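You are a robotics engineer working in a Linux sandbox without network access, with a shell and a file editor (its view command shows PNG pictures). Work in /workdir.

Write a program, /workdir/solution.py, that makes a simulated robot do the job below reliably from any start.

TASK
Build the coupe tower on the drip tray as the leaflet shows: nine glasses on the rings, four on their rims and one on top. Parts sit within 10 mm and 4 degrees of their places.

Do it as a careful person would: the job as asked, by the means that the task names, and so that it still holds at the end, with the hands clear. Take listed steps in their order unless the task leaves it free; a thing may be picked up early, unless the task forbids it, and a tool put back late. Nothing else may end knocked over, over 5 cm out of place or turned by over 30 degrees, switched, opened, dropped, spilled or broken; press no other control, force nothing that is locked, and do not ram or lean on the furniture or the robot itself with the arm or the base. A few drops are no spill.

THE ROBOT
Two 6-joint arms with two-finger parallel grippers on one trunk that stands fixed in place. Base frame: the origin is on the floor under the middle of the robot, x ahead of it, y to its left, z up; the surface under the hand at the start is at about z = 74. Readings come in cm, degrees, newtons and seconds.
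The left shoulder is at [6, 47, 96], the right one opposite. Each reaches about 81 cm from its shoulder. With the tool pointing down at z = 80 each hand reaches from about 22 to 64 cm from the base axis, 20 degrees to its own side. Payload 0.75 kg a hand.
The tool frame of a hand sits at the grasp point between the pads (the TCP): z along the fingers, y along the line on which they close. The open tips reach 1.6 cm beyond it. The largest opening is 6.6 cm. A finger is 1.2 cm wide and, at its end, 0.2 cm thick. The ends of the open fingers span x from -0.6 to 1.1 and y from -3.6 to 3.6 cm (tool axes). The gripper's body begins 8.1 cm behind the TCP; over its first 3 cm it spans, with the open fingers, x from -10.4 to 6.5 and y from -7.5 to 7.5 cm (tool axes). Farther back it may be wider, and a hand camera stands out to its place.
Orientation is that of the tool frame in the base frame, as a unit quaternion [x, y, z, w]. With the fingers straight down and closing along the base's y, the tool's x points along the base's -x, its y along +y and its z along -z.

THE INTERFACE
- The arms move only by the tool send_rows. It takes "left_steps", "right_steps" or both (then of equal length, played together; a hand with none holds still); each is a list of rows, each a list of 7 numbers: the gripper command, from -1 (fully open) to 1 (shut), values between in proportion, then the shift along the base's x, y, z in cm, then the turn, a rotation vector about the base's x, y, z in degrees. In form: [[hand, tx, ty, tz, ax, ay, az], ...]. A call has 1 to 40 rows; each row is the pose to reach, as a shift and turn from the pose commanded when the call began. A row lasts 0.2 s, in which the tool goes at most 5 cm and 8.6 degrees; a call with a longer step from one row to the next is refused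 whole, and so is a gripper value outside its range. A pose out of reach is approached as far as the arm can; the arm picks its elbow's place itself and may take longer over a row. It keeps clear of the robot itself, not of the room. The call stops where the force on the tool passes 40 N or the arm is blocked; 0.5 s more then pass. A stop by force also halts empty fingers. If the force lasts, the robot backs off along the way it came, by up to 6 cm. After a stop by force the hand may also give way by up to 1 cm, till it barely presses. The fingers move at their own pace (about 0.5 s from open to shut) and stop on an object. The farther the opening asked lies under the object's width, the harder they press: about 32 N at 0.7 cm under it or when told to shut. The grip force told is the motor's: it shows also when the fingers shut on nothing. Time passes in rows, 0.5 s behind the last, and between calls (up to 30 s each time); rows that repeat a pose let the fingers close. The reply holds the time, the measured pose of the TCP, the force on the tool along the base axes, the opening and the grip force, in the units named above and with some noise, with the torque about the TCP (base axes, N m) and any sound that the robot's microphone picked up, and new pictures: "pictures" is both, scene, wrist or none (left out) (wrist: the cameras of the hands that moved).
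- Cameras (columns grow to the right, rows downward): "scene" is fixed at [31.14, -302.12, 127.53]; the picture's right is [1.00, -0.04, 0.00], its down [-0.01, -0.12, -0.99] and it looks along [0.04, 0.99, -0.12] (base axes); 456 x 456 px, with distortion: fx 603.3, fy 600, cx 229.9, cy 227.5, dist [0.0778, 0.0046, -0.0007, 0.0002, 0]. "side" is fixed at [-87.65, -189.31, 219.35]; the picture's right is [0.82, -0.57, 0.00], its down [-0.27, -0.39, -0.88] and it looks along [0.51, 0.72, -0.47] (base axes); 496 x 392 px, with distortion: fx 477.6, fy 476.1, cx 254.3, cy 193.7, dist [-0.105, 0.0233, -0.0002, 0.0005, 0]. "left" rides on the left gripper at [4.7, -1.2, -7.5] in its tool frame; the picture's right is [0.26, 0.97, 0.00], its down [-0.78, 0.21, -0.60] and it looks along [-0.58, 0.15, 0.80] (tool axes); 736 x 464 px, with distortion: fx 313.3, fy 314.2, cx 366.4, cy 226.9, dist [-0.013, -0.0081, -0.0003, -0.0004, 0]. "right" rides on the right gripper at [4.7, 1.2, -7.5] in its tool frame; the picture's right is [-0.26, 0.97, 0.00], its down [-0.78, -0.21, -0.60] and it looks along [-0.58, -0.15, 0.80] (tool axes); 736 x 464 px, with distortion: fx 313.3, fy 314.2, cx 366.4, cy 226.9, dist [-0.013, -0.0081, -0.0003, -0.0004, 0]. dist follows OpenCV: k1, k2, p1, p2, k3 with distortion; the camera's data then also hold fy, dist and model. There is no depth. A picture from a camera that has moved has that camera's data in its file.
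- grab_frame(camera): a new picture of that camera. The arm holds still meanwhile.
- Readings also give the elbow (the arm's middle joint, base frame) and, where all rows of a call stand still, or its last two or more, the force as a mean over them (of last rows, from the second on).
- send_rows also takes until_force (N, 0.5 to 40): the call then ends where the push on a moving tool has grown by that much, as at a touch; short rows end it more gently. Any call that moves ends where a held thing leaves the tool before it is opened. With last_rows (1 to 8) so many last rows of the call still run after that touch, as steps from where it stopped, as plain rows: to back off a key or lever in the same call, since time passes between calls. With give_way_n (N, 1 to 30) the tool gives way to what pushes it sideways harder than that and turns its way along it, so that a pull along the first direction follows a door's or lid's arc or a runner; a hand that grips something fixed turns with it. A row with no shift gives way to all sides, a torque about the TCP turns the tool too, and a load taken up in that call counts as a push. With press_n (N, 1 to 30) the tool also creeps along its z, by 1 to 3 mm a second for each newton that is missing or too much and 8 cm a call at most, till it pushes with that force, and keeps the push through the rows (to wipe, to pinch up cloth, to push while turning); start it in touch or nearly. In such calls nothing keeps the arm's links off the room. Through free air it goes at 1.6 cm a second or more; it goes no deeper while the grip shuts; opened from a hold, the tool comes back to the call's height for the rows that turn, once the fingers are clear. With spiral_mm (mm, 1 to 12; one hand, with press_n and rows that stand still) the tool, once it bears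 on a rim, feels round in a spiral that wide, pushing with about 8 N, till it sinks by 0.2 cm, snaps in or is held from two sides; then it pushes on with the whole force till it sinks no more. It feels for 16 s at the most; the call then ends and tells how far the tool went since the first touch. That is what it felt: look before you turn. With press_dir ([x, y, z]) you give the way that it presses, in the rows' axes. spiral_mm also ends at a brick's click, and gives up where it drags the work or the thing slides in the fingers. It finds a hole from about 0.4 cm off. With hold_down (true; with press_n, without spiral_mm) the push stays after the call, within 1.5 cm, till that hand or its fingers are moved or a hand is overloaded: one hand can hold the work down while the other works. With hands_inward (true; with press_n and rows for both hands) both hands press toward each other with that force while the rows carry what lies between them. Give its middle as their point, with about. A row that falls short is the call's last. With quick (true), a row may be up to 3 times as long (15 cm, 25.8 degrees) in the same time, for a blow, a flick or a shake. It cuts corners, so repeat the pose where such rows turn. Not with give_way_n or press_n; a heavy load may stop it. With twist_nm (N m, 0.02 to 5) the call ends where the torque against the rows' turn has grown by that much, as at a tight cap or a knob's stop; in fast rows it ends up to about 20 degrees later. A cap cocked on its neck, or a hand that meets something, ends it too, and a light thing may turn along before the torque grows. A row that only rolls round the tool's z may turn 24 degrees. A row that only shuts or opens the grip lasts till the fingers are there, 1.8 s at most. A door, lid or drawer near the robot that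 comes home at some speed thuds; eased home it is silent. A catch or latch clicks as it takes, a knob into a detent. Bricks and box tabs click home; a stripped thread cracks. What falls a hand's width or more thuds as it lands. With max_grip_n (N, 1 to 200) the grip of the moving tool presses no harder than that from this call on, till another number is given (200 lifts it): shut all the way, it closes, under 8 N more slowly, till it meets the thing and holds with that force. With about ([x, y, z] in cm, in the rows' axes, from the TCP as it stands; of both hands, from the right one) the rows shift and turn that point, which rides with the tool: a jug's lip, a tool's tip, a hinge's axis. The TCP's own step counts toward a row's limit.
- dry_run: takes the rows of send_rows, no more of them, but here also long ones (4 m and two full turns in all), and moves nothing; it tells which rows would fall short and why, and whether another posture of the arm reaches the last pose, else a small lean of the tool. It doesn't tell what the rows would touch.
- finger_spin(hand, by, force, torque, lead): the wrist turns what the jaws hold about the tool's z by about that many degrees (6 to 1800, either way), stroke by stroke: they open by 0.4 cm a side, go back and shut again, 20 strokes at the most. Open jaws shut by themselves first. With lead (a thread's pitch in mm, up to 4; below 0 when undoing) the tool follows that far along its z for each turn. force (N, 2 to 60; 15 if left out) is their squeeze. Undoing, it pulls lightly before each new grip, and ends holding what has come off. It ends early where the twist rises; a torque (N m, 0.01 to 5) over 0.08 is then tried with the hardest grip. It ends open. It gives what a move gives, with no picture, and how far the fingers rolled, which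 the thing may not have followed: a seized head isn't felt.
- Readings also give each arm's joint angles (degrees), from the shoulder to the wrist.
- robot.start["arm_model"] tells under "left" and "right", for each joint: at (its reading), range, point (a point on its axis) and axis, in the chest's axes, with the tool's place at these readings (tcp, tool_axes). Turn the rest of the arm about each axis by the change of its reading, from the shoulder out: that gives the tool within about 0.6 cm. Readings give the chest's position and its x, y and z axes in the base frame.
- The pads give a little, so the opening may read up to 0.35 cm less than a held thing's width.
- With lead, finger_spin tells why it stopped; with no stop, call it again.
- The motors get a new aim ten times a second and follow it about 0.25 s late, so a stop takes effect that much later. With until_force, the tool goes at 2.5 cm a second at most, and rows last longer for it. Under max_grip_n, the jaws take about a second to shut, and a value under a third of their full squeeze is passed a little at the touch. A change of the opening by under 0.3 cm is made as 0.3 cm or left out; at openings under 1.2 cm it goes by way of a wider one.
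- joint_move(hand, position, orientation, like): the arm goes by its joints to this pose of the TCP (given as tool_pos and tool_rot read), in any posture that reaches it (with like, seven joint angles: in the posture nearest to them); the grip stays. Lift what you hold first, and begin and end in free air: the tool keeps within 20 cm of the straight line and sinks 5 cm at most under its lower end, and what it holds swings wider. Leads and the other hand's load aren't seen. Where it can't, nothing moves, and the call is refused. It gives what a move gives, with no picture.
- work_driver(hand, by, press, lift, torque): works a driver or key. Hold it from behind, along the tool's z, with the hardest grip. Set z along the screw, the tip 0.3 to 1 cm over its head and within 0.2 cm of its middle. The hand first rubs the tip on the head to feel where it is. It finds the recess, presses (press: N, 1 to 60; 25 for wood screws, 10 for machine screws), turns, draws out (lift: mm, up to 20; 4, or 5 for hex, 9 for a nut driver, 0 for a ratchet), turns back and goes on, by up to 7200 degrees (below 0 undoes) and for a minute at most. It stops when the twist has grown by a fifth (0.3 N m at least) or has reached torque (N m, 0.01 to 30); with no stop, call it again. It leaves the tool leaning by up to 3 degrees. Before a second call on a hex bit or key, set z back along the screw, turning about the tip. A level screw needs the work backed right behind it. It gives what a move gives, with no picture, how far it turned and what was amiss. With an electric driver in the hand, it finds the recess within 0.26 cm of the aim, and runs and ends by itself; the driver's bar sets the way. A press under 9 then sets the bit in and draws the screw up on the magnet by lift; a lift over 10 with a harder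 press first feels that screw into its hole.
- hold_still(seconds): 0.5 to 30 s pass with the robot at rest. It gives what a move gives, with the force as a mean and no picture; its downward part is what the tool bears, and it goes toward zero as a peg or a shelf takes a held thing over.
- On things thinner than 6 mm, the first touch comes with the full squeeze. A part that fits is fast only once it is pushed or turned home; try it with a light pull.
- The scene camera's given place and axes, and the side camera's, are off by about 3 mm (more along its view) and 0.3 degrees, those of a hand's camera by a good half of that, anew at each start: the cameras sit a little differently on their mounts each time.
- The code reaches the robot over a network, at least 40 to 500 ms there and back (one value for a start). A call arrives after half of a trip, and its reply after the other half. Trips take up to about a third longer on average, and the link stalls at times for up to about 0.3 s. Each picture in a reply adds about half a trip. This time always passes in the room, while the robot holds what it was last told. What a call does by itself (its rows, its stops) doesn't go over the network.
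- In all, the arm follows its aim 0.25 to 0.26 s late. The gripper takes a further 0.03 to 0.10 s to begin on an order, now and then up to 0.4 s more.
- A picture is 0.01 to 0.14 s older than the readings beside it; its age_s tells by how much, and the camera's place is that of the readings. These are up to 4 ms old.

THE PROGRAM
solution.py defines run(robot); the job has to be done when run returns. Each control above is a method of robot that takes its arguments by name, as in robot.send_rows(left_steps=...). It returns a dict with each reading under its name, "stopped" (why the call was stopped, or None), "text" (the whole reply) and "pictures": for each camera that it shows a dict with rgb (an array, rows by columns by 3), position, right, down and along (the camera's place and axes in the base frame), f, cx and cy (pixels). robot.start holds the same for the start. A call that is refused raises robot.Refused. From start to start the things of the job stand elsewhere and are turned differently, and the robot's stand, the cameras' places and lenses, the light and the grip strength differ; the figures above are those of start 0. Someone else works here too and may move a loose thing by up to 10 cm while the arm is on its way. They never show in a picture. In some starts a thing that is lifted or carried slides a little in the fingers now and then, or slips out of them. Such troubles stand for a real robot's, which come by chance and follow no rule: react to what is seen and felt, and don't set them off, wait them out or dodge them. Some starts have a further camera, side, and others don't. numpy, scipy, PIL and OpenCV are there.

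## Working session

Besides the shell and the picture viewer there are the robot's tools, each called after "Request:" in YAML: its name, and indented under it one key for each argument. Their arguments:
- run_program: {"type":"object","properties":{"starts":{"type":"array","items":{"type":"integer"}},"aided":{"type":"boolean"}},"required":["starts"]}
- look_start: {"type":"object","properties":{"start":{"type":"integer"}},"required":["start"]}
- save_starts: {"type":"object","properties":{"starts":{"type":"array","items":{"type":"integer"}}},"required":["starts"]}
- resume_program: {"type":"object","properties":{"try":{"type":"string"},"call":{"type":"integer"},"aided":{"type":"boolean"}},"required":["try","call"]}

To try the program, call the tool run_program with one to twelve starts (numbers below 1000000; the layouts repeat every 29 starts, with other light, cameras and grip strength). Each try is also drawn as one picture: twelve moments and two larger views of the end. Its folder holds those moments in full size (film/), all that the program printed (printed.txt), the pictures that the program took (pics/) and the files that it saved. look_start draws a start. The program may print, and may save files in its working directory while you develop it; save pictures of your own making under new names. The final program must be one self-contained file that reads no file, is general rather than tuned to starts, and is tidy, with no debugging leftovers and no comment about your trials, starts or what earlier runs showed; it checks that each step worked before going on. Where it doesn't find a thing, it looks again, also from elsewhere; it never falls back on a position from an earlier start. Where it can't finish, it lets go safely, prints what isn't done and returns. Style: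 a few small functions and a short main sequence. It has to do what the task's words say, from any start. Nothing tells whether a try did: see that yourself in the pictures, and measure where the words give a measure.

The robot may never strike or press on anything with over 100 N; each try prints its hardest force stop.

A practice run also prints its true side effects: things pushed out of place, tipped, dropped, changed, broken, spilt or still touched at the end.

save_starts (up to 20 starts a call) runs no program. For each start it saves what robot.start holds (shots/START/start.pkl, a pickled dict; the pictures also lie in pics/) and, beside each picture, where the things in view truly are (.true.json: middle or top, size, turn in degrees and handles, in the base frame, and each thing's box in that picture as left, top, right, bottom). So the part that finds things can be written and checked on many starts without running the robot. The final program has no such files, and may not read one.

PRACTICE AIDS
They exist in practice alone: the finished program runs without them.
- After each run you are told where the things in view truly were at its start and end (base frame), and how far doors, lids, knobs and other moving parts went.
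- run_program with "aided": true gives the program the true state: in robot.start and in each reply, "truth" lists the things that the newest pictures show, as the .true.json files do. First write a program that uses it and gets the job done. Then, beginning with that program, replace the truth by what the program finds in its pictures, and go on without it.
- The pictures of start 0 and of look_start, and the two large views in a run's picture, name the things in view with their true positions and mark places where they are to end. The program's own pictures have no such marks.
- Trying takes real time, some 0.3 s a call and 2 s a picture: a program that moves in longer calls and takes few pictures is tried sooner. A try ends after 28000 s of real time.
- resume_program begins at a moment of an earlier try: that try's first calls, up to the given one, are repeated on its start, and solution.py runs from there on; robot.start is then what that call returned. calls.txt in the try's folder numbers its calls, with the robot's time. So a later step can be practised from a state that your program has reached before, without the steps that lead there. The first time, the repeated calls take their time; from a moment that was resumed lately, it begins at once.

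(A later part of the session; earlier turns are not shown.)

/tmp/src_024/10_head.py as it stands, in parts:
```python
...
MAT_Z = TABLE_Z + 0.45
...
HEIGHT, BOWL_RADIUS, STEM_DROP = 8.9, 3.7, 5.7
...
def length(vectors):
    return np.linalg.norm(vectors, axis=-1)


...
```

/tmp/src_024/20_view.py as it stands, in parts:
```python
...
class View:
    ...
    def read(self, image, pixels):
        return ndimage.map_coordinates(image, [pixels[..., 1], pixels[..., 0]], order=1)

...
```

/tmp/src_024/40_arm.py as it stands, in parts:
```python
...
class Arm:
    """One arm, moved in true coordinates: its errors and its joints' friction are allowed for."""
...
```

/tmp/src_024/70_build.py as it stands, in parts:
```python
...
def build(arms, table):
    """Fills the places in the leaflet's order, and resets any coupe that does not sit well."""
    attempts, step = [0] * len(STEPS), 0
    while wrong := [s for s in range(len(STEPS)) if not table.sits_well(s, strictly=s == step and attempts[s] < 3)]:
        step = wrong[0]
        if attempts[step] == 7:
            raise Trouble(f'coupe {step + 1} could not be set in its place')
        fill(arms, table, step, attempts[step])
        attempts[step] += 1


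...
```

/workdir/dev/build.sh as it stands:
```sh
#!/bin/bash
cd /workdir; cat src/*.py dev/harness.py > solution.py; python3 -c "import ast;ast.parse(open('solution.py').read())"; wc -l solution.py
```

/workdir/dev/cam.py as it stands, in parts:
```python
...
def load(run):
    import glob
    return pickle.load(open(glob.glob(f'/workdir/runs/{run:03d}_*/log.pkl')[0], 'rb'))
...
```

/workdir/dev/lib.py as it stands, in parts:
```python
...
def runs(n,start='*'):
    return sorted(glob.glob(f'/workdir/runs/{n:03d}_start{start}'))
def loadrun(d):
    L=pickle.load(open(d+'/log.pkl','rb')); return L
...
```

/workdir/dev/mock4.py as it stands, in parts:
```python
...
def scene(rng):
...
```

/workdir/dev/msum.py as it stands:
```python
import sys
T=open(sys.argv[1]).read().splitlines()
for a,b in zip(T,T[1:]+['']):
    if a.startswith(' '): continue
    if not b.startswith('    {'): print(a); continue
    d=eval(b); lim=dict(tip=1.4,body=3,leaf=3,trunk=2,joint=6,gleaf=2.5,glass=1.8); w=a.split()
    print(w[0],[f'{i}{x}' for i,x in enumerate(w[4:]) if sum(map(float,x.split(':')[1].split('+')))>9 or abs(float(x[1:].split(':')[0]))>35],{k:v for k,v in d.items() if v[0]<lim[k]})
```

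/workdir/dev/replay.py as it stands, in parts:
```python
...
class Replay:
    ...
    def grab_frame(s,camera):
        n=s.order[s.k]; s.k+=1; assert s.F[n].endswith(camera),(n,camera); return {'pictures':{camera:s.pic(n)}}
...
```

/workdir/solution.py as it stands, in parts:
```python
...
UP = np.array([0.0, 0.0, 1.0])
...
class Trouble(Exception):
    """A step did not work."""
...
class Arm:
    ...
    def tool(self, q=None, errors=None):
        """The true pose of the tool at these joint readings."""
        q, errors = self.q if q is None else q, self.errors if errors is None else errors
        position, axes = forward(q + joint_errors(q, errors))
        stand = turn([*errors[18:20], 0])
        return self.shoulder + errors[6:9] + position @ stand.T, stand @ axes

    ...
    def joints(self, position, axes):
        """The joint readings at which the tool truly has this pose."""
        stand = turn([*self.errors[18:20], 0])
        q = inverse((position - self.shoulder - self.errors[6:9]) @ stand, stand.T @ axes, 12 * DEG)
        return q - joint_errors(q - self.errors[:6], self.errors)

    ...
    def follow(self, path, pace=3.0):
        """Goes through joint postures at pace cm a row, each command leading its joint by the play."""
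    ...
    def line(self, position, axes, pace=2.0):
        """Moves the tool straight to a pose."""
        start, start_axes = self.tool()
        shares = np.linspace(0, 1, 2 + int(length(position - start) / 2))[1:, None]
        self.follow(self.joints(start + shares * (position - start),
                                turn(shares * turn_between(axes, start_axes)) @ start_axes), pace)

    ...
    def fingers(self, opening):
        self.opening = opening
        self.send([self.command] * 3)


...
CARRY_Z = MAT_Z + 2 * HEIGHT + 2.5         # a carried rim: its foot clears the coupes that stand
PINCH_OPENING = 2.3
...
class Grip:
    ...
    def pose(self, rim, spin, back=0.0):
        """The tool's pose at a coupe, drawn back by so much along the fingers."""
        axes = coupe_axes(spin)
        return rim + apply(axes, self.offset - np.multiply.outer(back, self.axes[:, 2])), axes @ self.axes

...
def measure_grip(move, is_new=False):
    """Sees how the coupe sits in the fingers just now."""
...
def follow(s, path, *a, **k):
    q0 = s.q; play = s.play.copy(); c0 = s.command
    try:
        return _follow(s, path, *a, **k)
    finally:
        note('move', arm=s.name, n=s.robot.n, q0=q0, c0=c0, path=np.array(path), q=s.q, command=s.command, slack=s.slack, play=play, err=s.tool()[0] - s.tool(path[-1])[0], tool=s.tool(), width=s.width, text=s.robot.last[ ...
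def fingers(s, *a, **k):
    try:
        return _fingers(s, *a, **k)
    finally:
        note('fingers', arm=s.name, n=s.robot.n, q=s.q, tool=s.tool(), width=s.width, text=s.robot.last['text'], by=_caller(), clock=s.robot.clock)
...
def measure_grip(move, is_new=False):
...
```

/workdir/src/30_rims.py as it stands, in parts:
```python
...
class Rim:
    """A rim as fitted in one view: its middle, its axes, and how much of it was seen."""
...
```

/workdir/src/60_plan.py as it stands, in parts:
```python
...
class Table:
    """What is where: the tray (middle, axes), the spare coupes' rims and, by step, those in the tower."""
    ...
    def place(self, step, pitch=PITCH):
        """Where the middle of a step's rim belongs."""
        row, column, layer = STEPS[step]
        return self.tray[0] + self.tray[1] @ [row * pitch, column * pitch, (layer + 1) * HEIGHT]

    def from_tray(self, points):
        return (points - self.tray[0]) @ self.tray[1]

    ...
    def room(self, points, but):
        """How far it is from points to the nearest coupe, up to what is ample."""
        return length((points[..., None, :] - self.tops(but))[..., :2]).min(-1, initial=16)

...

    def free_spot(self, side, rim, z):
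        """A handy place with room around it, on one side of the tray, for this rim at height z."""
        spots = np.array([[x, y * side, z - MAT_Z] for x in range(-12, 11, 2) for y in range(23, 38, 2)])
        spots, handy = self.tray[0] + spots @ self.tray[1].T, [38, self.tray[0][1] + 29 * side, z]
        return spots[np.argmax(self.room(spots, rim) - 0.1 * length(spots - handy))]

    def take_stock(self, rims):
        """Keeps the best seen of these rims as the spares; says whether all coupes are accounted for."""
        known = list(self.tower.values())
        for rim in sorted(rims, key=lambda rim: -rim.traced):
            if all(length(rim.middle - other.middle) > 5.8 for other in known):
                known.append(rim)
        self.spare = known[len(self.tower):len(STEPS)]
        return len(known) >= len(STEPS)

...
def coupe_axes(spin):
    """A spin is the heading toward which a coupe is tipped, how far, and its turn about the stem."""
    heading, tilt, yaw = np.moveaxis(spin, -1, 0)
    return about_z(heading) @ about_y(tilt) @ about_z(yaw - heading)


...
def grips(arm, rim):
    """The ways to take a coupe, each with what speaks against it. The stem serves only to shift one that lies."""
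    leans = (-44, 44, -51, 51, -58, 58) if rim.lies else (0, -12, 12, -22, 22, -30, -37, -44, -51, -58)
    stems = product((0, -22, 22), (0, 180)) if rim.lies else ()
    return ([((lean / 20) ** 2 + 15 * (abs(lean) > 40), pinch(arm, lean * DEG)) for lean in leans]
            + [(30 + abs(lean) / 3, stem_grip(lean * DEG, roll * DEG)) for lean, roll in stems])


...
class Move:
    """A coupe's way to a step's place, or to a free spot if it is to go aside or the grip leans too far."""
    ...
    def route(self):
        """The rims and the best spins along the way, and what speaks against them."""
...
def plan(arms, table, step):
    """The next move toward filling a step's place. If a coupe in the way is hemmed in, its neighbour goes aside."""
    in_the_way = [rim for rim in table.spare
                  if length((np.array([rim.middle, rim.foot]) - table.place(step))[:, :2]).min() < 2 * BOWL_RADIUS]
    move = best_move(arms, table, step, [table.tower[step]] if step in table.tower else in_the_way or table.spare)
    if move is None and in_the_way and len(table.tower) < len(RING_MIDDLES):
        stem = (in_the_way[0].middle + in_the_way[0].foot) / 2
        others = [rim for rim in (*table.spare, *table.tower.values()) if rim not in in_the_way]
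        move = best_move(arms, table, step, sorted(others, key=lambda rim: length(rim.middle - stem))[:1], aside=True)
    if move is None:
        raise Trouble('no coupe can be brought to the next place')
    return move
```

Request:
run_program:
  starts: [118,125,127,130]
  aided: true

```text
start 118: the program ran to its end; ended at 1101 s after 845 calls; force stops 0; side effects: none; picture: runs/028_start118/film.png
truly, at the start (base frame, cm): coupe middle [24.4, 15.6, 78.4], turned 97.0 degrees; coupe middle [36.5, 16.3, 78.4], turned 85.0 degrees; coupe middle [46.4, 15.5, 78.4], turned 90.0 degrees; coupe middle [31.5, 26.3, 78.4], turned 79.0 degrees; coupe middle [41.3, 25.7, 78.4], turned 90.0 degrees; coupe middle [52.8, 34.7, 78.4], turned 92.0 degrees; coupe middle [39.3, 36.5, 78.4], turned 10.0 degrees; coupe middle [27.4, -23.8, 78.4], turned 85.0 degrees; coupe middle [40.3, -46.6, 78.4], turned -111.0 degrees; coupe middle [43.6, -21.3, 78.4], turned 93.0 degrees; coupe middle [28.2, -33.3, 78.4], turned -179.0 degrees; coupe middle [37.8, -34.0, 78.4], turned 94.0 degrees; coupe middle [69.0, -28.8, 78.4], turned -19.0 degrees; coupe middle [26.1, -48.1, 78.4], turned 17.0 degrees; drip tray middle [38.5, -3.0, 74.8], turned -90.0 degrees; tower leaflet middle [67.2, 3.5, 87.3], turned -76.0 degrees
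truly, at the end (base frame, cm): coupe middle [38.6, -3.1, 78.9], turned 15.0 degrees; coupe middle [38.5, 4.8, 78.9], turned 73.0 degrees; coupe middle [46.3, 4.8, 78.9], turned 58.0 degrees; coupe middle [30.7, 4.6, 78.9], turned 66.0 degrees; coupe middle [30.7, -3.1, 78.9], turned 49.0 degrees; coupe middle [42.5, 0.8, 87.8], turned 86.0 degrees; coupe middle [34.7, 0.8, 87.8], turned -45.0 degrees; coupe middle [38.5, -3.1, 96.7], turned 75.0 degrees; coupe middle [42.4, -6.8, 87.8], turned -35.0 degrees; coupe middle [46.4, -2.6, 78.9], turned 146.0 degrees; coupe middle [46.3, -10.9, 78.9], turned -146.0 degrees; coupe middle [38.5, -10.9, 78.9], turned 132.0 degrees; coupe middle [30.6, -11.2, 78.9], turned -92.0 degrees; coupe middle [34.5, -7.1, 87.8], turned 81.0 degrees; absinthe glass middle [36.2, -57.5, 79.0], turned 90.0 degrees; absinthe glass middle [26.7, -57.5, 79.0], turned 90.0 degrees
survey 12 views 14 spare
Trying again: a coupe is not where it was.
survey 12 views 14 spare
DROP at [ 3.2 -9.9 12.9] heading 10
Trying again: test drop.
   truth call 230 [([41.3, -6.8, 78.1], 81)]
survey 36 views 12 spare ('lying', [46.0, -3.7, 77.7], 0.11)
shifts right [46.  -3.7 77.7] [44. 85. 44.] lean -90 cost 10 call 306
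   truth call 337 [([49.1, -25.5, 77.3], 85)]
survey 12 views 12 spare ('lying', [52.6, -29.2, 77.7], 0.35)
   truth call 724 [([49.1, -25.5, 77.3], 85)]
survey 12 views 1 spare ('lying', [52.6, -29.2, 77.7], 0.64)
rights right [ 52.6 -29.2  77.7] [-72.  85. 119.] lean 44 cost 5 call 750
   truth call 787 []
survey 12 views 1 spare
The tower stands.
SCORE 14 worst 0.54 tilt 0 tray [38.5, -3.0, 74.8]

start 125: the program ran to its end; ended at 1985 s after 1584 calls; force stops 0; side effects: none; picture: runs/028_start125/film.png
truly, at the start (base frame, cm): coupe middle [25.2, 20.9, 78.4], turned 80.0 degrees; coupe middle [36.9, 14.9, 78.4], turned 86.0 degrees; coupe middle [46.5, 16.5, 78.4], turned 90.0 degrees; coupe middle [26.0, 32.7, 78.4], turned 99.0 degrees; coupe middle [41.9, 25.6, 78.4], turned 90.0 degrees; coupe middle [58.8, 29.6, 78.4], turned 111.0 degrees; coupe middle [43.6, 36.1, 78.4], turned 112.0 degrees; coupe middle [22.7, -21.2, 78.4], turned 85.0 degrees; coupe middle [39.9, -21.5, 78.4], turned 89.0 degrees; coupe middle [60.0, -37.8, 78.4], turned 113.0 degrees; coupe middle [29.8, -30.6, 78.4], turned 87.0 degrees; coupe middle [40.7, -33.4, 78.4], turned 97.0 degrees; coupe middle [49.2, -44.2, 78.4], turned 82.0 degrees; coupe middle [28.6, -46.5, 78.4], turned 56.0 degrees; drip tray middle [38.5, -3.0, 74.8], turned -90.0 degrees; tower leaflet middle [64.1, -6.4, 87.3], turned -94.0 degrees
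truly, at the end (base frame, cm): coupe middle [38.5, 4.9, 78.9], turned 34.0 degrees; coupe middle [46.3, 4.8, 78.9], turned 61.0 degrees; coupe middle [38.8, -2.8, 78.9], turned 30.0 degrees; coupe middle [42.4, 0.9, 87.8], turned 5.0 degrees; coupe middle [30.8, 5.0, 78.9], turned 65.0 degrees; coupe middle [30.9, -3.2, 78.9], turned 134.0 degrees; coupe middle [34.7, 1.1, 87.8], turned 48.0 degrees; coupe middle [34.4, -6.9, 87.8], turned 90.0 degrees; coupe middle [46.5, -3.0, 78.9], turned 144.0 degrees; coupe middle [38.4, -10.8, 78.9], turned 125.0 degrees; coupe middle [46.3, -10.9, 78.9], turned 22.0 degrees; coupe middle [38.3, -3.2, 96.7], turned 162.0 degrees; coupe middle [30.4, -10.9, 78.9], turned 89.0 degrees; coupe middle [42.3, -7.2, 87.8], turned 126.0 degrees; absinthe glass middle [36.2, -57.5, 79.0], turned 90.0 degrees; absinthe glass middle [26.7, -57.5, 79.0], turned 90.0 degrees
 -0.11]
DROP at [ -3.6 -10.3  12.9] heading 1
Trying again: test drop.
   truth call 465 [([45.8, -7.3, 77.8], 85), ([36.1, -9.6, 77.8], 85)]
survey 36 views 9 spare ('lying', [50.9, -7.4, 77.7], 0.16) ('lying', [40.4, -8.9, 77.7], 0.13)
shifts right [40.4 -8.9 77.7] [28. 85. 28.] lean -90 cost 10 call 541
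   truth call 571 [([45.8, -7.2, 77.7], 86), ([39.2, -32.0, 77.3], 85)]
survey 72 views 9 spare ('lying', [39.2, -37.7, 77.7], 0.4) ('lying', [50.6, -8.0, 77.7], 0.07)
fetches right [ 46.6 -12.4  83.3] [  0.   0. 131.] lean 0 cost 1 call 721
   truth call 766 [([45.8, -7.8, 77.8], 85), ([39.2, -32.0, 77.3], 85)]
survey 12 views 10 spare ('lying', [39.2, -37.7, 77.7], 0.46) ('lying', [50.9, -9.8, 77.7], 0.19)
fetches right [47.1 -4.5 83.3] [  0.   0. 144.] lean 0 cost 3 call 792
   truth call 835 [([46.0, -12.2, 77.7], 86), ([39.2, -32.0, 77.3], 85)]
survey 12 views 11 spare ('lying', [39.2, -37.7, 77.7], 0.52) ('lying', [50.9, -14.0, 77.7], 0.3)
shifts right [ 50.9 -14.   77.7] [-4. 85. -4.] lean -90 cost 15 call 892
   truth call 921 [([50.0, -30.3, 77.2], 86), ([39.2, -32.0, 77.3], 85)]
survey 12 views 10 spare ('lying', [48.5, -36.2, 77.7], 0.58) ('lying', [39.2, -37.7, 77.7], 0.51)
Trying again: a coupe is not where it was.
   truth call 1135 [([50.0, -30.3, 77.2], 86), ([39.2, -32.0, 77.3], 85)]
survey 12 views 5 spare ('lying', [48.5, -36.2, 77.7], 0.61) ('lying', [39.2, -37.7, 77.7], 0.5)
   truth call 1255 [([50.0, -30.3, 77.2], 86), ([39.2, -32.0, 77.3], 85)]
survey 12 views 2 spare ('lying', [48.5, -36.2, 77.7], 0.56) ('lying', [39.2, -37.7, 77.7], 0.49)
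shifts right [ 39.2 -37.7  77.7] [-88.  85. -81.] lean -90 cost 0 call 1281
   truth call 1310 [([50.0, -30.3, 77.2], 86), ([31.8, -32.0, 77.3], 85)]
survey 12 views 2 spare ('lying', [29.6, -37.1, 77.7], 0.56) ('lying', [48.5, -36.2, 77.7], 0.53)
   truth call 1337 [([50.0, -30.3, 77.2], 86), ([31.8, -32.0, 77.3], 85)]
survey 12 views 2 spare ('lying', [48.5, -36.2, 77.7], 0.57) ('lying', [29.6, -37.1, 77.7], 0.53)
rights right [ 48.5 -36.2  77.7] [-104.   85.   63.] lean 44 cost 3 call 1363
   truth call 1402 [([31.8, -32.0, 77.3], 85)]
survey 12 views 2 spare ('lying', [29.9, -37.1, 77.7], 0.52)
   truth call 1462 [([31.8, -32.0, 77.3], 85)]
survey 12 views 1 spare ('lying', [29.9, -37.4, 77.7], 0.56)
rights right [ 29.9 -37.4  77.7] [-112.   85.   43.] lean 51 cost 2 call 1488
   truth call 1526 []
survey 12 views 1 spare
The tower stands.
SCORE 14 worst 0.45 tilt 0 tray [38.5, -3.0, 74.8]

start 127: the program ran to its end; ended at 1308 s after 893 calls; force stops 0; side effects: none; picture: runs/028_start127/film.png
truly, at the start (base frame, cm): coupe middle [31.4, 20.6, 78.4], turned 78.0 degrees; coupe middle [41.0, 21.5, 78.4], turned 90.0 degrees; coupe middle [71.8, 25.4, 78.4], turned 149.0 degrees; coupe middle [34.6, 31.5, 78.4], turned 88.0 degrees; coupe middle [53.9, 28.1, 78.4], turned 65.0 degrees; coupe middle [66.8, 37.6, 78.4], turned 151.0 degrees; coupe middle [45.8, 39.5, 78.4], turned -14.0 degrees; coupe middle [30.7, -16.5, 78.4], turned 89.0 degrees; coupe middle [40.5, -16.8, 78.4], turned -5.0 degrees; coupe middle [53.3, -16.0, 78.4], turned 87.0 degrees; coupe middle [30.0, -28.3, 78.4], turned 83.0 degrees; coupe middle [46.2, -27.0, 78.4], turned 94.0 degrees; coupe middle [58.5, -36.0, 78.4], turned -130.0 degrees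; coupe middle [32.5, -42.6, 78.4], turned -168.0 degrees; drip tray middle [43.5, 2.0, 74.8], turned -90.0 degrees; tower leaflet middle [73.1, -4.0, 87.3], turned -79.0 degrees
truly, at the end (base frame, cm): coupe middle [51.4, 10.0, 78.9], turned 36.0 degrees; coupe middle [39.4, -34.9, 78.4], turned -38.0 degrees; coupe middle [71.8, 25.4, 78.4], turned 149.0 degrees; coupe middle [34.6, 31.5, 78.4], turned 88.0 degrees; coupe middle [53.9, 28.1, 78.4], turned 65.0 degrees; coupe middle [43.4, 25.2, 78.4], turned 30.0 degrees; coupe middle [45.8, 39.5, 78.4], turned -14.0 degrees; coupe middle [30.7, -16.5, 78.4], turned 89.0 degrees; coupe middle [40.5, -16.8, 78.4], turned -5.0 degrees; coupe middle [49.9, -6.6, 77.8], turned 76.0 degrees; coupe middle [30.0, -28.3, 78.4], turned 83.0 degrees; coupe middle [46.2, -27.0, 78.4], turned 94.0 degrees; coupe middle [58.5, -36.0, 78.4], turned -130.0 degrees; coupe middle [32.5, -42.6, 78.4], turned -168.0 degrees; absinthe glass middle [41.2, -52.5, 79.0], turned 90.0 degrees; absinthe glass middle [31.7, -52.5, 79.0], turned 90.0 degrees
survey 12 views 14 spare
Trying again: a coupe is not where it was.
survey 12 views 14 spare
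slid 144 [ 0.27 -0.31  0.45]
DROP at [  4.4 -10.6  12.9] heading -15
Trying again: test drop.
   truth call 225 [([50.8, -2.1, 77.7], 86)]
survey 36 views 12 spare ('lying', [55.7, -3.5, 77.7], 0.1)
fetches right [51.9  1.3 83.3] [ 0.  0. 67.] lean -30 cost 2 call 301
   truth call 346 [([49.9, -6.6, 77.8], 85)]
survey 12 views 13 spare ('lying', [54.8, -8.6, 77.7], 0.14)
fetches left [51.6  1.4 83.2] [   0.    0. -122.] lean 0 cost 1 call 405
   truth call 448 [([49.9, -6.6, 77.8], 85)]
survey 12 views 13 spare ('lying', [54.8, -8.9, 77.7], 0.22)
fetches left [51.7  1.5 83.2] [   0.    0. -122.] lean 0 cost 1 call 507
   truth call 550 [([49.9, -6.6, 77.8], 85)]
survey 12 views 13 spare ('lying', [55.1, -8.6, 77.7], 0.3)
fetches left [51.7  1.5 83.2] [   0.    0. -122.] lean 0 cost 1 call 609
   truth call 652 [([49.9, -6.6, 77.8], 85)]
survey 12 views 13 spare ('lying', [54.8, -9.2, 77.7], 0.14)
fetches left [51.5  1.6 83.3] [   0.    0. -122.] lean 0 cost 1 call 711
   truth call 754 [([49.9, -6.6, 77.8], 85)]
survey 12 views 13 spare ('lying', [54.8, -9.2, 77.7], 0.21)
fetches left [51.6  1.4 83.3] [   0.    0. -122.] lean 0 cost 1 call 813
   truth call 856 [([49.9, -6.6, 77.8], 85)]
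survey 12 views 13 spare ('lying', [54.8, -8.3, 77.7], 0.31)
Not done: coupe 1 could not be set in its place. 1 of 14 coupes are in the tower.
SCORE 14 worst 21.05 tilt 85 tray [43.5, 2.0, 74.8]

start 130: the program ran to its end; ended at 1268 s after 739 calls; force stops 0; side effects: none; picture: runs/028_start130/film.png
truly, at the start (base frame, cm): coupe middle [23.1, 20.6, 78.4], turned 85.0 degrees; coupe middle [39.3, 20.3, 78.4], turned 90.0 degrees; coupe middle [58.3, 31.1, 78.4], turned 164.0 degrees; coupe middle [30.4, 32.5, 78.4], turned 73.0 degrees; coupe middle [42.6, 29.5, 78.4], turned 89.0 degrees; coupe middle [48.9, 19.8, 78.4], turned 180.0 degrees; coupe middle [42.7, 40.4, 78.4], turned -57.0 degrees; coupe middle [23.6, -17.3, 78.4], turned 94.0 degrees; coupe middle [35.4, -16.7, 78.4], turned 84.0 degrees; coupe middle [51.6, -35.6, 78.4], turned -13.0 degrees; coupe middle [31.5, -26.9, 78.4], turned 89.0 degrees; coupe middle [41.3, -26.7, 78.4], turned 90.0 degrees; coupe middle [50.0, -16.4, 78.4], turned 1.0 degrees; coupe middle [38.5, -39.9, 78.4], turned 126.0 degrees; drip tray middle [38.5, 2.0, 74.8], turned -90.0 degrees; tower leaflet middle [66.9, 2.0, 87.3], turned -90.0 degrees
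truly, at the end (base frame, cm): coupe middle [48.6, -20.9, 78.4], turned -70.0 degrees; coupe middle [46.3, 9.5, 78.9], turned 72.0 degrees; coupe middle [58.3, 31.1, 78.4], turned 164.0 degrees; coupe middle [30.4, 32.5, 78.4], turned 73.0 degrees; coupe middle [44.6, 25.0, 78.4], turned 96.0 degrees; coupe middle [26.7, -34.7, 78.4], turned 51.0 degrees; coupe middle [42.7, 40.4, 78.4], turned -57.0 degrees; coupe middle [23.6, -17.3, 78.4], turned 94.0 degrees; coupe middle [35.4, -16.7, 78.4], turned 84.0 degrees; coupe middle [51.6, -35.6, 78.4], turned -13.0 degrees; coupe middle [31.5, -26.9, 78.4], turned 89.0 degrees; coupe middle [41.3, -26.7, 78.4], turned 90.0 degrees; coupe middle [46.4, -4.3, 78.3], turned -70.0 degrees; coupe middle [38.5, -39.9, 78.4], turned 126.0 degrees; absinthe glass middle [36.2, -52.5, 79.0], turned 90.0 degrees; absinthe glass middle [26.7, -52.5, 79.0], turned 90.0 degrees
survey 12 views 14 spare
DROP at [ 4.6 -9.4 12.9] heading -20
Trying again: test drop.
   truth call 179 [([46.4, -4.3, 78.3], 78)]
survey 72 views 12 spare ('lying', [51.2, -4.4, 77.7], 0.15)
fetches right [47.2  2.1 83.2] [ 0.  0. 92.] lean -12 cost 1 call 329
   truth call 374 [([46.4, -4.3, 78.3], 78)]
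survey 12 views 13 spare ('lying', [51.2, -4.4, 77.7], 0.14)
fetches right [46.9  1.9 83.3] [ 0.  0. 85.] lean -12 cost 1 call 433
   truth call 476 [([46.4, -4.3, 78.3], 78)]
survey 12 views 13 spare ('lying', [51.2, -4.4, 77.7], 0.23)
fetches left [47.2  2.  83.3] [   0.    0. -104.] lean 0 cost 0 call 535
   truth call 578 [([46.4, -4.3, 78.3], 78)]
survey 72 views 13 spare ('lying', [51.2, -4.7, 77.7], 0.17)
Not done: no coupe can be brought to the next place. 1 of 14 coupes are in the tower.
SCORE 14 worst 20.83 tilt 78 tray [38.5, 2.0, 74.8]
```

```bash
cd /workdir/dev
cat > t44.py <<'EOF'
# replays the planner on the logged states after each survey in which a coupe lies
from lib import *
class R: Refused=Exception
def states(run,start):
    L=loadrun(runs(run,start)[0]); r=R(); r.start=pickle.load(open(f'/workdir/shots/{int(start)%29}/start.pkl','rb'))
    arms=[Arm(r,'left'),Arm(r,'right')]; t=Table(); n=0
    mk=lambda d:Rim(d['middle'],d['axes'],d['in_view'],d['traced'])
    for l in L:
        n=l.get('n',n)
        if l['kind']=='look':
            a=arms[l['arm']=='right']; a.errors,a.mount,a.shoulder=l['errors'],l['mount'],l['shoulder']
        if l['kind']=='tray' and t.tray is None: t.tray=l['tray']
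        if l['kind']=='inspect': t.tower={s:mk(d) for s,d in l['tower'].items()}
        if l['kind']=='survey':
            t.spare=[mk(d) for d in l['spare']]
            if any(x.lies for x in t.spare): yield n,arms,t
if __name__=='__main__':
  for start in sys.argv[2:]:
    for k,(n,arms,t) in enumerate(states(int(sys.argv[1]),start)):
        if k>2: break
        rim=[x for x in t.spare if x.lies][0]; step=min(set(range(14))-set(t.tower)); out=[]
        for arm in arms:
            for kind in (0,1):
                m=min([Move(arm,t,step,rim,g,False) for c,g in grips(arm,rim) if g.by_stem==kind],key=lambda m:m.cost+m.route()[2])
                spot=t.free_spot(arm.side,rim.middle,78)
                out.append(f"{arm.name[0]}{'PS'[kind]} {m.cost:.0f}+{m.route()[2]:.0f} room {t.room(spot,m.rim):.1f}")
        print(start,n,'step',step,'rel',t.from_tray(rim.middle)[:2],t.from_tray(rim.foot)[:2],'stem to nearest %.1f'%t.room(rim.middle-STEM_DROP*rim.axes[:,2],rim.middle),' | '.join(out))
EOF
python3 t44.py 28 127 130 125; python3 t44.py 27 118
```

```text
127 301 step 2 rel [11.89 -5.08] [ 3.14 -3.64] stem to nearest 4.4 lP 1078+1020 room 10.9 | lS 1062+8 room 10.9 | rP 1081+1088 room 10.3 | rS 1062+0 room 10.3
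127 372 step 0 rel [ 10.87 -10.15] [ 2.4  -7.51] stem to nearest 13.4 lP 1078+1020 room 10.9 | lS 1026+11 room 10.9 | rP 2081+1060 room 8.3 | rS 1024+25 room 8.3
127 474 step 0 rel [ 10.86 -10.45] [ 2.6  -7.23] stem to nearest 13.8 lP 2081+1051 room 8.0 | lS 2047+1023 room 8.0 | rP 2081+1050 room 8.4 | rS 1040+18 room 8.4
130 329 step 2 rel [12.24 -6.46] [ 3.38 -6.16] stem to nearest 6.4 lP 1076+1019 room 8.5 | lS 2063+3 room 8.5 | rP 1110+1032 room 9.5 | rS 2047+3 room 9.5
130 400 step 0 rel [12.24 -6.46] [ 3.38 -6.16] stem to nearest 13.9 lP 1076+1019 room 8.6 | lS 1032+10 room 8.6 | rP 1078+1021 room 9.2 | rS 1014+10 room 9.2
130 502 step 0 rel [12.24 -6.46] [ 3.38 -6.16] stem to nearest 13.9 lP 1076+1019 room 8.5 | lS 1034+5 room 8.5 | rP 2081+1064 room 7.3 | rS 1016+1061 room 7.3
125 541 step 5 rel [12.07 -2.71] [ 3.21 -2.92] stem to nearest 3.5 lP 2141+1021 room 12.9 | lS 1063+0 room 12.9 | rP 2136+1021 room 16.0 | rS 1060+0 room 16.0
125 721 step 5 rel [  1.11 -33.28] [ -0.03 -24.49] stem to nearest 16.0 lP 1087+1157 room 13.0 | lS 1033+1017 room 13.0 | rP 22+4 room 16.0 | rS 0+0 room 16.0
125 792 step 2 rel [  1.11 -33.28] [ -0.03 -24.49] stem to nearest 12.7 lP 1089+1157 room 12.9 | lS 1033+1017 room 12.9 | rP 22+5 room 16.0 | rS 0+0 room 16.0
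118 268 step 2 rel [11.73 -4.91] [ 3.04 -3.15] stem to nearest 3.9 lP 1081+1033 room 9.2 | lS 2074+11 room 9.2 | rP 1130+5 room 13.4 | rS 1060+1 room 13.4
```

```bash
cd /workdir/dev; cp -r ../src /tmp/src_028; python3 - <<'EOF'
p='/workdir/src/60_plan.py'; s=open(p).read()
old=s[s.index('    def free_spot('):s.index('    def take_stock(')]
new='''    def free_spot(self, side, rim, z):
        """A handy place with room around it, on one side of the tray, for this rim at height z."""
        spots = np.array([[x, y * side, z - MAT_Z] for x in range(-12, 9, 2) for y in range(19, 38, 2)])
        spots, handy = self.tray[0] + spots @ self.tray[1].T, [38, self.tray[0][1] + 29 * side, z]
        return spots[np.argmax(self.room(spots, rim) - 0.1 * length(spots - handy))]

    def in_the_way(self, step):
        """The spare coupes that stand or lie on a step's place."""
        return [rim for rim in self.spare
                if length((np.array([rim.middle, rim.foot]) - self.place(step))[:, :2]).min() < 2 * BOWL_RADIUS]

'''
s=s.replace(old,new)
s=s.replace('''    in_the_way = [rim for rim in table.spare
                  if length((np.array([rim.middle, rim.foot]) - table.place(step))[:, :2]).min() < 2 * BOWL_RADIUS]
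''','''    in_the_way = table.in_the_way(step)
''')
open(p,'w').write(s)
p='/workdir/src/70_build.py'; s=open(p).read()
s=s.replace("        step = wrong[0]\n","        step = step if step in wrong and table.in_the_way(step) else wrong[0]\n")
open(p,'w').write(s)
EOF
cat > mock7.py <<'EOF'
# the real build logic on scenes with a coupe lying at the tray; moves just happen as planned
import sys,os; A=sys.argv[1:]; sys.argv=['x','0','0']
exec(open('mock4.py').read().split("if __name__=='__main__':\n  bad")[0])
exec(os.environ.get('PATCH',''))
class Done(Exception): pass
def fill(arms,t,step,attempt):
    if not any(r.lies and np.abs(t.from_tray(np.array([r.middle,r.foot]))[:,:2]).max(1).min()<14 for r in t.spare): raise Done
    m=plan(arms,t,step); mine=min(t.spare+[*t.tower.values()],key=lambda r:length(r.middle-m.rim))
    t.spare=[r for r in t.spare if r is not mine]; t.tower={k:r for k,r in t.tower.items() if r is not mine}
    OUT.append(f"{step}{m.arm.name[0]}"+('S' if m.grip.by_stem else 'P' if m.lies else 'A' if m.is_detour else ''))
    if m.is_detour: t.spare.append(Rim(m.place,coupe_axes(m.route()[1][-1]),1,1))
    else: t.tower[step]=Rim(m.place,np.eye(3),1,1)
bad=n_ok=0
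for n in range(int(A[0]),int(A[1])):
    s,k,h,t,arms,W,rim=scene(np.random.default_rng(n)); OUT=[]
    if k>6: continue
    try: build(arms,t)
    except Done:
        n_ok+=1
        if any('A' in o for o in OUT): print(n,'k',k,'ok',*OUT,flush=True)
    except Trouble as e: bad+=1; print(n,'k',k,'rel',(rim.middle-t.tray[0])[:2],'h %.0f'%h,'FAIL',*OUT,flush=True)
print('bad',bad,'ok',n_ok)
EOF
(timeout 560 python3 mock7.py 0 100 > /tmp/m7a.txt 2>&1 &); timeout 560 python3 mock7.py 100 200 > /tmp/m7b.txt 2>&1; sleep 10; cat /tmp/m7a.txt /tmp/m7b.txt
```

```text
44 k 1 ok 1lA 1lA 1lS
48 k 4 ok 4lA 4lS
65 k 0 rel [14.2  6.3] h 327 FAIL 0l 1lA
70 k 4 ok 4lA 4lS
bad 1 ok 53
102 k 1 ok 1lA 1lP
112 k 1 ok 1lA 1lS
116 k 2 rel [ 11.5 -12.4] h 341 FAIL 2rA 2rA 2lA 2rA
142 k 0 ok 0lA 0lP
157 k 3 rel [-4.   8.7] h 119 FAIL 3rA 3lA
169 k 5 ok 5rA 5rS
bad 2 ok 48
```

```bash
cd /workdir/dev; sed -i 's/for y in range(19, 38, 2)/for y in range(21, 38, 2)/' ../src/60_plan.py; sed -i 's/max(1).min()<14 for r/max(1).min()<15.2 for r/' mock7.py
(timeout 560 python3 mock7.py 0 100 > /tmp/m7a.txt 2>&1 &); timeout 560 python3 mock7.py 100 200 > /tmp/m7b.txt 2>&1; sleep 10; cat /tmp/m7a.txt /tmp/m7b.txt
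```

```text
44 k 1 rel [3.2 1.5] h 244 FAIL 1lA 1lA
48 k 4 ok 4lA 4lS
65 k 0 rel [14.2  6.3] h 327 FAIL 0l 1lA
70 k 4 ok 4lA 4lS
73 k 5 ok 5rA 5rA 5lS
88 k 2 ok 2rA 2lA 2rP
bad 2 ok 52
112 k 1 ok 1lA 1lS
116 k 2 rel [ 11.5 -12.4] h 341 FAIL 2rA 2rA
132 k 1 ok 1lA 1rP
142 k 0 ok 0lA 0lP
143 k 4 ok 4lA 4lA 4rP
152 k 2 ok 2lA 2rP
157 k 3 rel [-4.   8.7] h 119 FAIL 3rA 3lA
169 k 5 ok 5rA 5rS
bad 2 ok 48
```

```bash
cd /workdir/dev
seq 0 28 | xargs -P 2 -n 1 python3 mock.py > /tmp/mock_all.txt 2>&1; python3 msum.py /tmp/mock_all.txt; grep -c . /tmp/mock_all.txt; grep -i "trouble\|error" /tmp/mock_all.txt; timeout 300 python3 mock2.py 2 100 | tail -30
```

```text
1 [] {}
0 ['3r-30:12+2', '11l-37:18+2'] {'body': (2.9, 'pick_up', 3), 'gleaf': (2.3, 'carry', 3)}
2 ['5r-37:8+2'] {}
3 [] {}
4 [] {}
5 ['7l12:9+1'] {}
7 [] {}
6 ['2r-37:10+2', '13l-37:35+5'] {'leaf': (2.4, 'pick_up', 13), 'joint': (3.9, 'carry', 13)}
9 [] {}
8 [] {}
10 [] {}
11 ['11l-37:18+2'] {}
12 ['4l12:10+1'] {}
13 [] {}
14 [] {}
15 [] {}
16 [] {'tip': (1.3, 'pick_up', 5)}
17 [] {}
18 [] {}
19 [] {}
20 [] {}
21 [] {}
22 ['0l-37:9+6'] {'joint': (4.8, 'carry', 0), 'gleaf': (0.0, 'carry', 0)}
23 [] {}
24 [] {}
25 [] {'joint': (5.2, 'sim', 0)}
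26 [] {}
27 [] {}
28 ['6r-37:6+2'] {}
58
18 [62.3 30.7] rel [23.8 33.7] h 55 l lean 58 cost 17+12 
5 [57.9 32.1] rel [19.4 30.1] h 39 l lean 51 cost 10+5 
2 [22.   8.3] rel [-16.5  11.3] h 217 STEM l 15+0 l lean 44 cost 2+3 {'hand': (1.3, 'pick_up')}
13 [53.6 15. ] rel [10.1 13. ] h 268 STEM l 1+0 STEM l 0+0 l lean 44 cost 3+3 
19 [67.3 28.8] rel [18.8 21.8] h 269 STEM l 2+0 l lean 51 cost 4+4 {'gleaf': (0.5, 'carry')}
no plan 0 stems 72 of 100
```

```bash
cd /workdir/dev; cat > e13.py <<'EOF'

# experiment: at some steps the fingers open at a chance point of the lift or the carry
_carry, _fill, _survey2 = carry, fill, survey
STATE = dict(drop=False, rng=None, done=set(), last=None)
def fill(arms, table, step, attempt):
    STATE['rng'] = STATE['rng'] or np.random.default_rng(int(abs(table.spare[0].middle[0]) * 1000))
    STATE.setdefault('steps', set(STATE['rng'].choice(14, 3, replace=False).tolist()))
    STATE['drop'] = step in STATE['steps'] - STATE['done']
    if STATE['drop']: STATE['done'].add(step); STATE['step'] = step
    return _fill(arms, table, step, attempt)
def survey(arms, table, **k):
    if STATE['done']:
        robot = arms[0].robot
        T = [(t['centre'], t['tilt']) for t in robot.grab_frame(camera='scene')['truth'] if t['name'] == 'coupe' and t['tilt'] > 3]
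        if T != STATE['last']: print('   truth call', robot.n, T)
        STATE['last'] = T
    return _survey2(arms, table, **k)
def carry(move):
    if not STATE['drop'] or move.lies or move.is_nudge: return _carry(move)
    arm, rng = move.arm, STATE['rng']
    arm.line(*move.grip.pose(move.rim + UP * 2, move.spin)); measure_grip(move, True)
    if rng.random() < 0.5:
        arm.line(*move.grip.pose(np.array([*move.rim[:2], rng.uniform(move.rim[2] + 3, CARRY_Z)]), move.spin))
    else:
        arm.line(*move.grip.pose(np.array([*move.rim[:2], CARRY_Z]), move.spin))
        rims, spins, _ = move.route(); k = rng.integers(1, len(rims))
        arm.follow(arm.joints(*move.grip.pose(rims[:k + 1], spins[:k + 1])))
    arm.fingers(PINCH_OPENING); print('DROP step', STATE['step'], 'tool at', move.table.from_tray(arm.tool()[0]).round(1))
    raise Trouble('test drop')
EOF
./build.sh; cat e12b.py >> ../solution.py
```

```text
1182 solution.py
```

Request:
run_program:
  starts: [127,130]
  aided: true

```text
start 127: the program ran to its end; ended at 1517 s after 1044 calls; force stops 0; side effects: none; picture: runs/029_start127/film.png
truly, at the start (base frame, cm): coupe middle [31.4, 20.6, 78.4], turned 78.0 degrees; coupe middle [41.0, 21.5, 78.4], turned 90.0 degrees; coupe middle [71.8, 25.4, 78.4], turned 149.0 degrees; coupe middle [34.6, 31.5, 78.4], turned 88.0 degrees; coupe middle [53.9, 28.1, 78.4], turned 65.0 degrees; coupe middle [66.8, 37.6, 78.4], turned 151.0 degrees; coupe middle [45.8, 39.5, 78.4], turned -14.0 degrees; coupe middle [30.7, -16.5, 78.4], turned 89.0 degrees; coupe middle [40.5, -16.8, 78.4], turned -5.0 degrees; coupe middle [53.3, -16.0, 78.4], turned 87.0 degrees; coupe middle [30.0, -28.3, 78.4], turned 83.0 degrees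; coupe middle [46.2, -27.0, 78.4], turned 94.0 degrees; coupe middle [58.5, -36.0, 78.4], turned -130.0 degrees; coupe middle [32.5, -42.6, 78.4], turned -168.0 degrees; drip tray middle [43.5, 2.0, 74.8], turned -90.0 degrees; tower leaflet middle [73.1, -4.0, 87.3], turned -79.0 degrees
truly, at the end (base frame, cm): coupe middle [51.5, 2.1, 78.9], turned 24.0 degrees; coupe middle [51.4, 10.1, 78.9], turned 66.0 degrees; coupe middle [47.6, 5.8, 87.8], turned -177.0 degrees; coupe middle [43.6, 1.8, 96.7], turned -54.0 degrees; coupe middle [35.6, 9.9, 78.9], turned 60.0 degrees; coupe middle [43.5, 9.8, 78.9], turned -142.0 degrees; coupe middle [39.6, 6.0, 87.8], turned -63.0 degrees; coupe middle [51.2, -6.0, 78.9], turned 131.0 degrees; coupe middle [43.5, 2.0, 78.9], turned 62.0 degrees; coupe middle [39.5, -1.9, 87.8], turned 79.0 degrees; coupe middle [35.5, 2.0, 78.9], turned 130.0 degrees; coupe middle [43.4, -5.9, 78.9], turned 135.0 degrees; coupe middle [35.7, -5.7, 78.9], turned 178.0 degrees; coupe middle [47.5, -1.9, 87.8], turned -54.0 degrees; absinthe glass middle [41.2, -52.5, 79.0], turned 90.0 degrees; absinthe glass middle [31.7, -52.5, 79.0], turned 90.0 degrees
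survey 12 views 14 spare
DROP at [  3.5 -10.5  12.9] heading -14
Trying again: test drop.
   truth call 179 [([48.8, -3.5, 77.7], 86)]
survey 12 views 12 spare ('lying', [53.9, -3.2, 77.7], 0.22)
shifts right [53.9 -3.2 77.7] [12. 85. 33.] lean -90 cost 49 call 205
   truth call 235 [([39.5, -34.6, 77.3], 85)]
survey 12 views 12 spare ('lying', [39.2, -39.5, 77.7], 0.25)
Trying again: the left arm stopped: stopped in row 6 (left hand): the held thing left the tool; the commanded pose is now the measured one.
   truth call 521 [([33.8, 34.0, 77.3], 85), ([39.5, -34.6, 77.3], 85)]
survey 12 views 5 spare ('lying', [34.7, 37.3, 77.7], 0.48) ('lying', [39.8, -39.8, 77.7], 0.43)
   truth call 641 [([33.8, 34.0, 77.3], 85), ([39.5, -34.6, 77.3], 85)]
survey 12 views 2 spare ('lying', [39.8, -39.8, 77.7], 0.52) ('lying', [34.7, 37.3, 77.7], 0.46)
shifts right [ 39.8 -39.8  77.7] [-100.   85. -100.] lean -90 cost 0 call 667
   truth call 696 [([33.8, 34.0, 77.3], 85), ([37.1, -26.8, 77.3], 85)]
survey 12 views 2 spare ('lying', [36.2, -31.7, 77.7], 0.45) ('lying', [34.7, 37.3, 77.7], 0.44)
   truth call 723 [([33.8, 34.0, 77.3], 85), ([37.1, -26.8, 77.3], 85)]
survey 12 views 2 spare ('lying', [34.7, 37.3, 77.7], 0.47) ('lying', [36.5, -31.7, 77.7], 0.41)
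rights right [ 36.5 -31.7  77.7] [-108.   85.   55.] lean 44 cost 2 call 749
   truth call 788 [([33.8, 34.0, 77.3], 85)]
survey 12 views 2 spare ('lying', [34.7, 37.3, 77.7], 0.32)
   truth call 846 [([33.8, 34.0, 77.3], 85)]
survey 12 views 1 spare ('lying', [34.7, 37.3, 77.7], 0.47)
shifts left [34.7 37.3 77.7] [72. 85. 72.] lean -90 cost 0 call 872
Trying again: the left arm stopped: stopped in row 5 (left hand): the held thing left the tool; the commanded pose is now the measured one.
   truth call 896 [([46.4, 21.9, 77.3], 85)]
survey 12 views 1 spare ('lying', [49.4, 24.1, 77.7], 0.5)
   truth call 923 [([46.4, 21.9, 77.3], 85)]
survey 12 views 1 spare ('lying', [49.4, 24.1, 77.7], 0.52)
rights left [49.4 24.1 77.7] [  40.   85. -147.] lean 51 cost 4 call 949
unseen in hand, call 967
unseen in hand, call 969
   truth call 986 []
survey 12 views 1 spare
The tower stands.
SCORE 14 worst 0.45 tilt 0 tray [43.5, 2.0, 74.8]

start 130: the program ran to its end; ended at 506 s after 287 calls; force stops 0; side effects: none; picture: runs/029_start130/film.png
truly, at the start (base frame, cm): coupe middle [23.1, 20.6, 78.4], turned 85.0 degrees; coupe middle [39.3, 20.3, 78.4], turned 90.0 degrees; coupe middle [58.3, 31.1, 78.4], turned 164.0 degrees; coupe middle [30.4, 32.5, 78.4], turned 73.0 degrees; coupe middle [42.6, 29.5, 78.4], turned 89.0 degrees; coupe middle [48.9, 19.8, 78.4], turned 180.0 degrees; coupe middle [42.7, 40.4, 78.4], turned -57.0 degrees; coupe middle [23.6, -17.3, 78.4], turned 94.0 degrees; coupe middle [35.4, -16.7, 78.4], turned 84.0 degrees; coupe middle [51.6, -35.6, 78.4], turned -13.0 degrees; coupe middle [31.5, -26.9, 78.4], turned 89.0 degrees; coupe middle [41.3, -26.7, 78.4], turned 90.0 degrees; coupe middle [50.0, -16.4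, 78.4], turned 1.0 degrees; coupe middle [38.5, -39.9, 78.4], turned 126.0 degrees; drip tray middle [38.5, 2.0, 74.8], turned -90.0 degrees; tower leaflet middle [66.9, 2.0, 87.3], turned -90.0 degrees
truly, at the end (base frame, cm): coupe middle [23.1, 20.6, 78.4], turned 85.0 degrees; coupe middle [46.4, 9.5, 78.9], turned 72.0 degrees; coupe middle [58.3, 31.1, 78.4], turned 164.0 degrees; coupe middle [30.4, 32.5, 78.4], turned 73.0 degrees; coupe middle [42.6, 29.5, 78.4], turned 89.0 degrees; coupe middle [46.7, -19.0, 78.4], turned 44.0 degrees; coupe middle [42.7, 40.4, 78.4], turned -57.0 degrees; coupe middle [23.6, -17.3, 78.4], turned 94.0 degrees; coupe middle [35.4, -16.7, 78.4], turned 84.0 degrees; coupe middle [51.6, -35.6, 78.4], turned -13.0 degrees; coupe middle [31.5, -26.9, 78.4], turned 89.0 degrees; coupe middle [38.8, -30.8, 78.4], turned 93.0 degrees; coupe middle [45.8, -7.4, 77.8], turned 85.0 degrees; coupe middle [38.5, -39.9, 78.4], turned 126.0 degrees; absinthe glass middle [36.2, -52.5, 79.0], turned 90.0 degrees; absinthe glass middle [26.7, -52.5, 79.0], turned 90.0 degrees
survey 12 views 14 spare
DROP at [ 5.1 -9.3 12.9] heading -12
Trying again: test drop.
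   truth call 179 [([45.8, -7.3, 77.8], 85)]
survey 12 views 12 spare ('lying', [50.9, -6.6, 77.7], 0.18)
fetches right [47.   2.1 83.2] [  0.   0. 127.] lean 0 cost 1 call 205
unseen in hand, call 223
slid 225 [ 3.49 -0.56 -0.93]
   truth call 250 [([45.8, -7.4, 77.8], 85)]
survey 12 views 13 spare ('lying', [50.9, -7.5, 77.7], 0.17)
Not done: no coupe can be brought to the next place. 1 of 14 coupes are in the tower.
SCORE 14 worst 20.87 tilt 85 tray [38.5, 2.0, 74.8]
```

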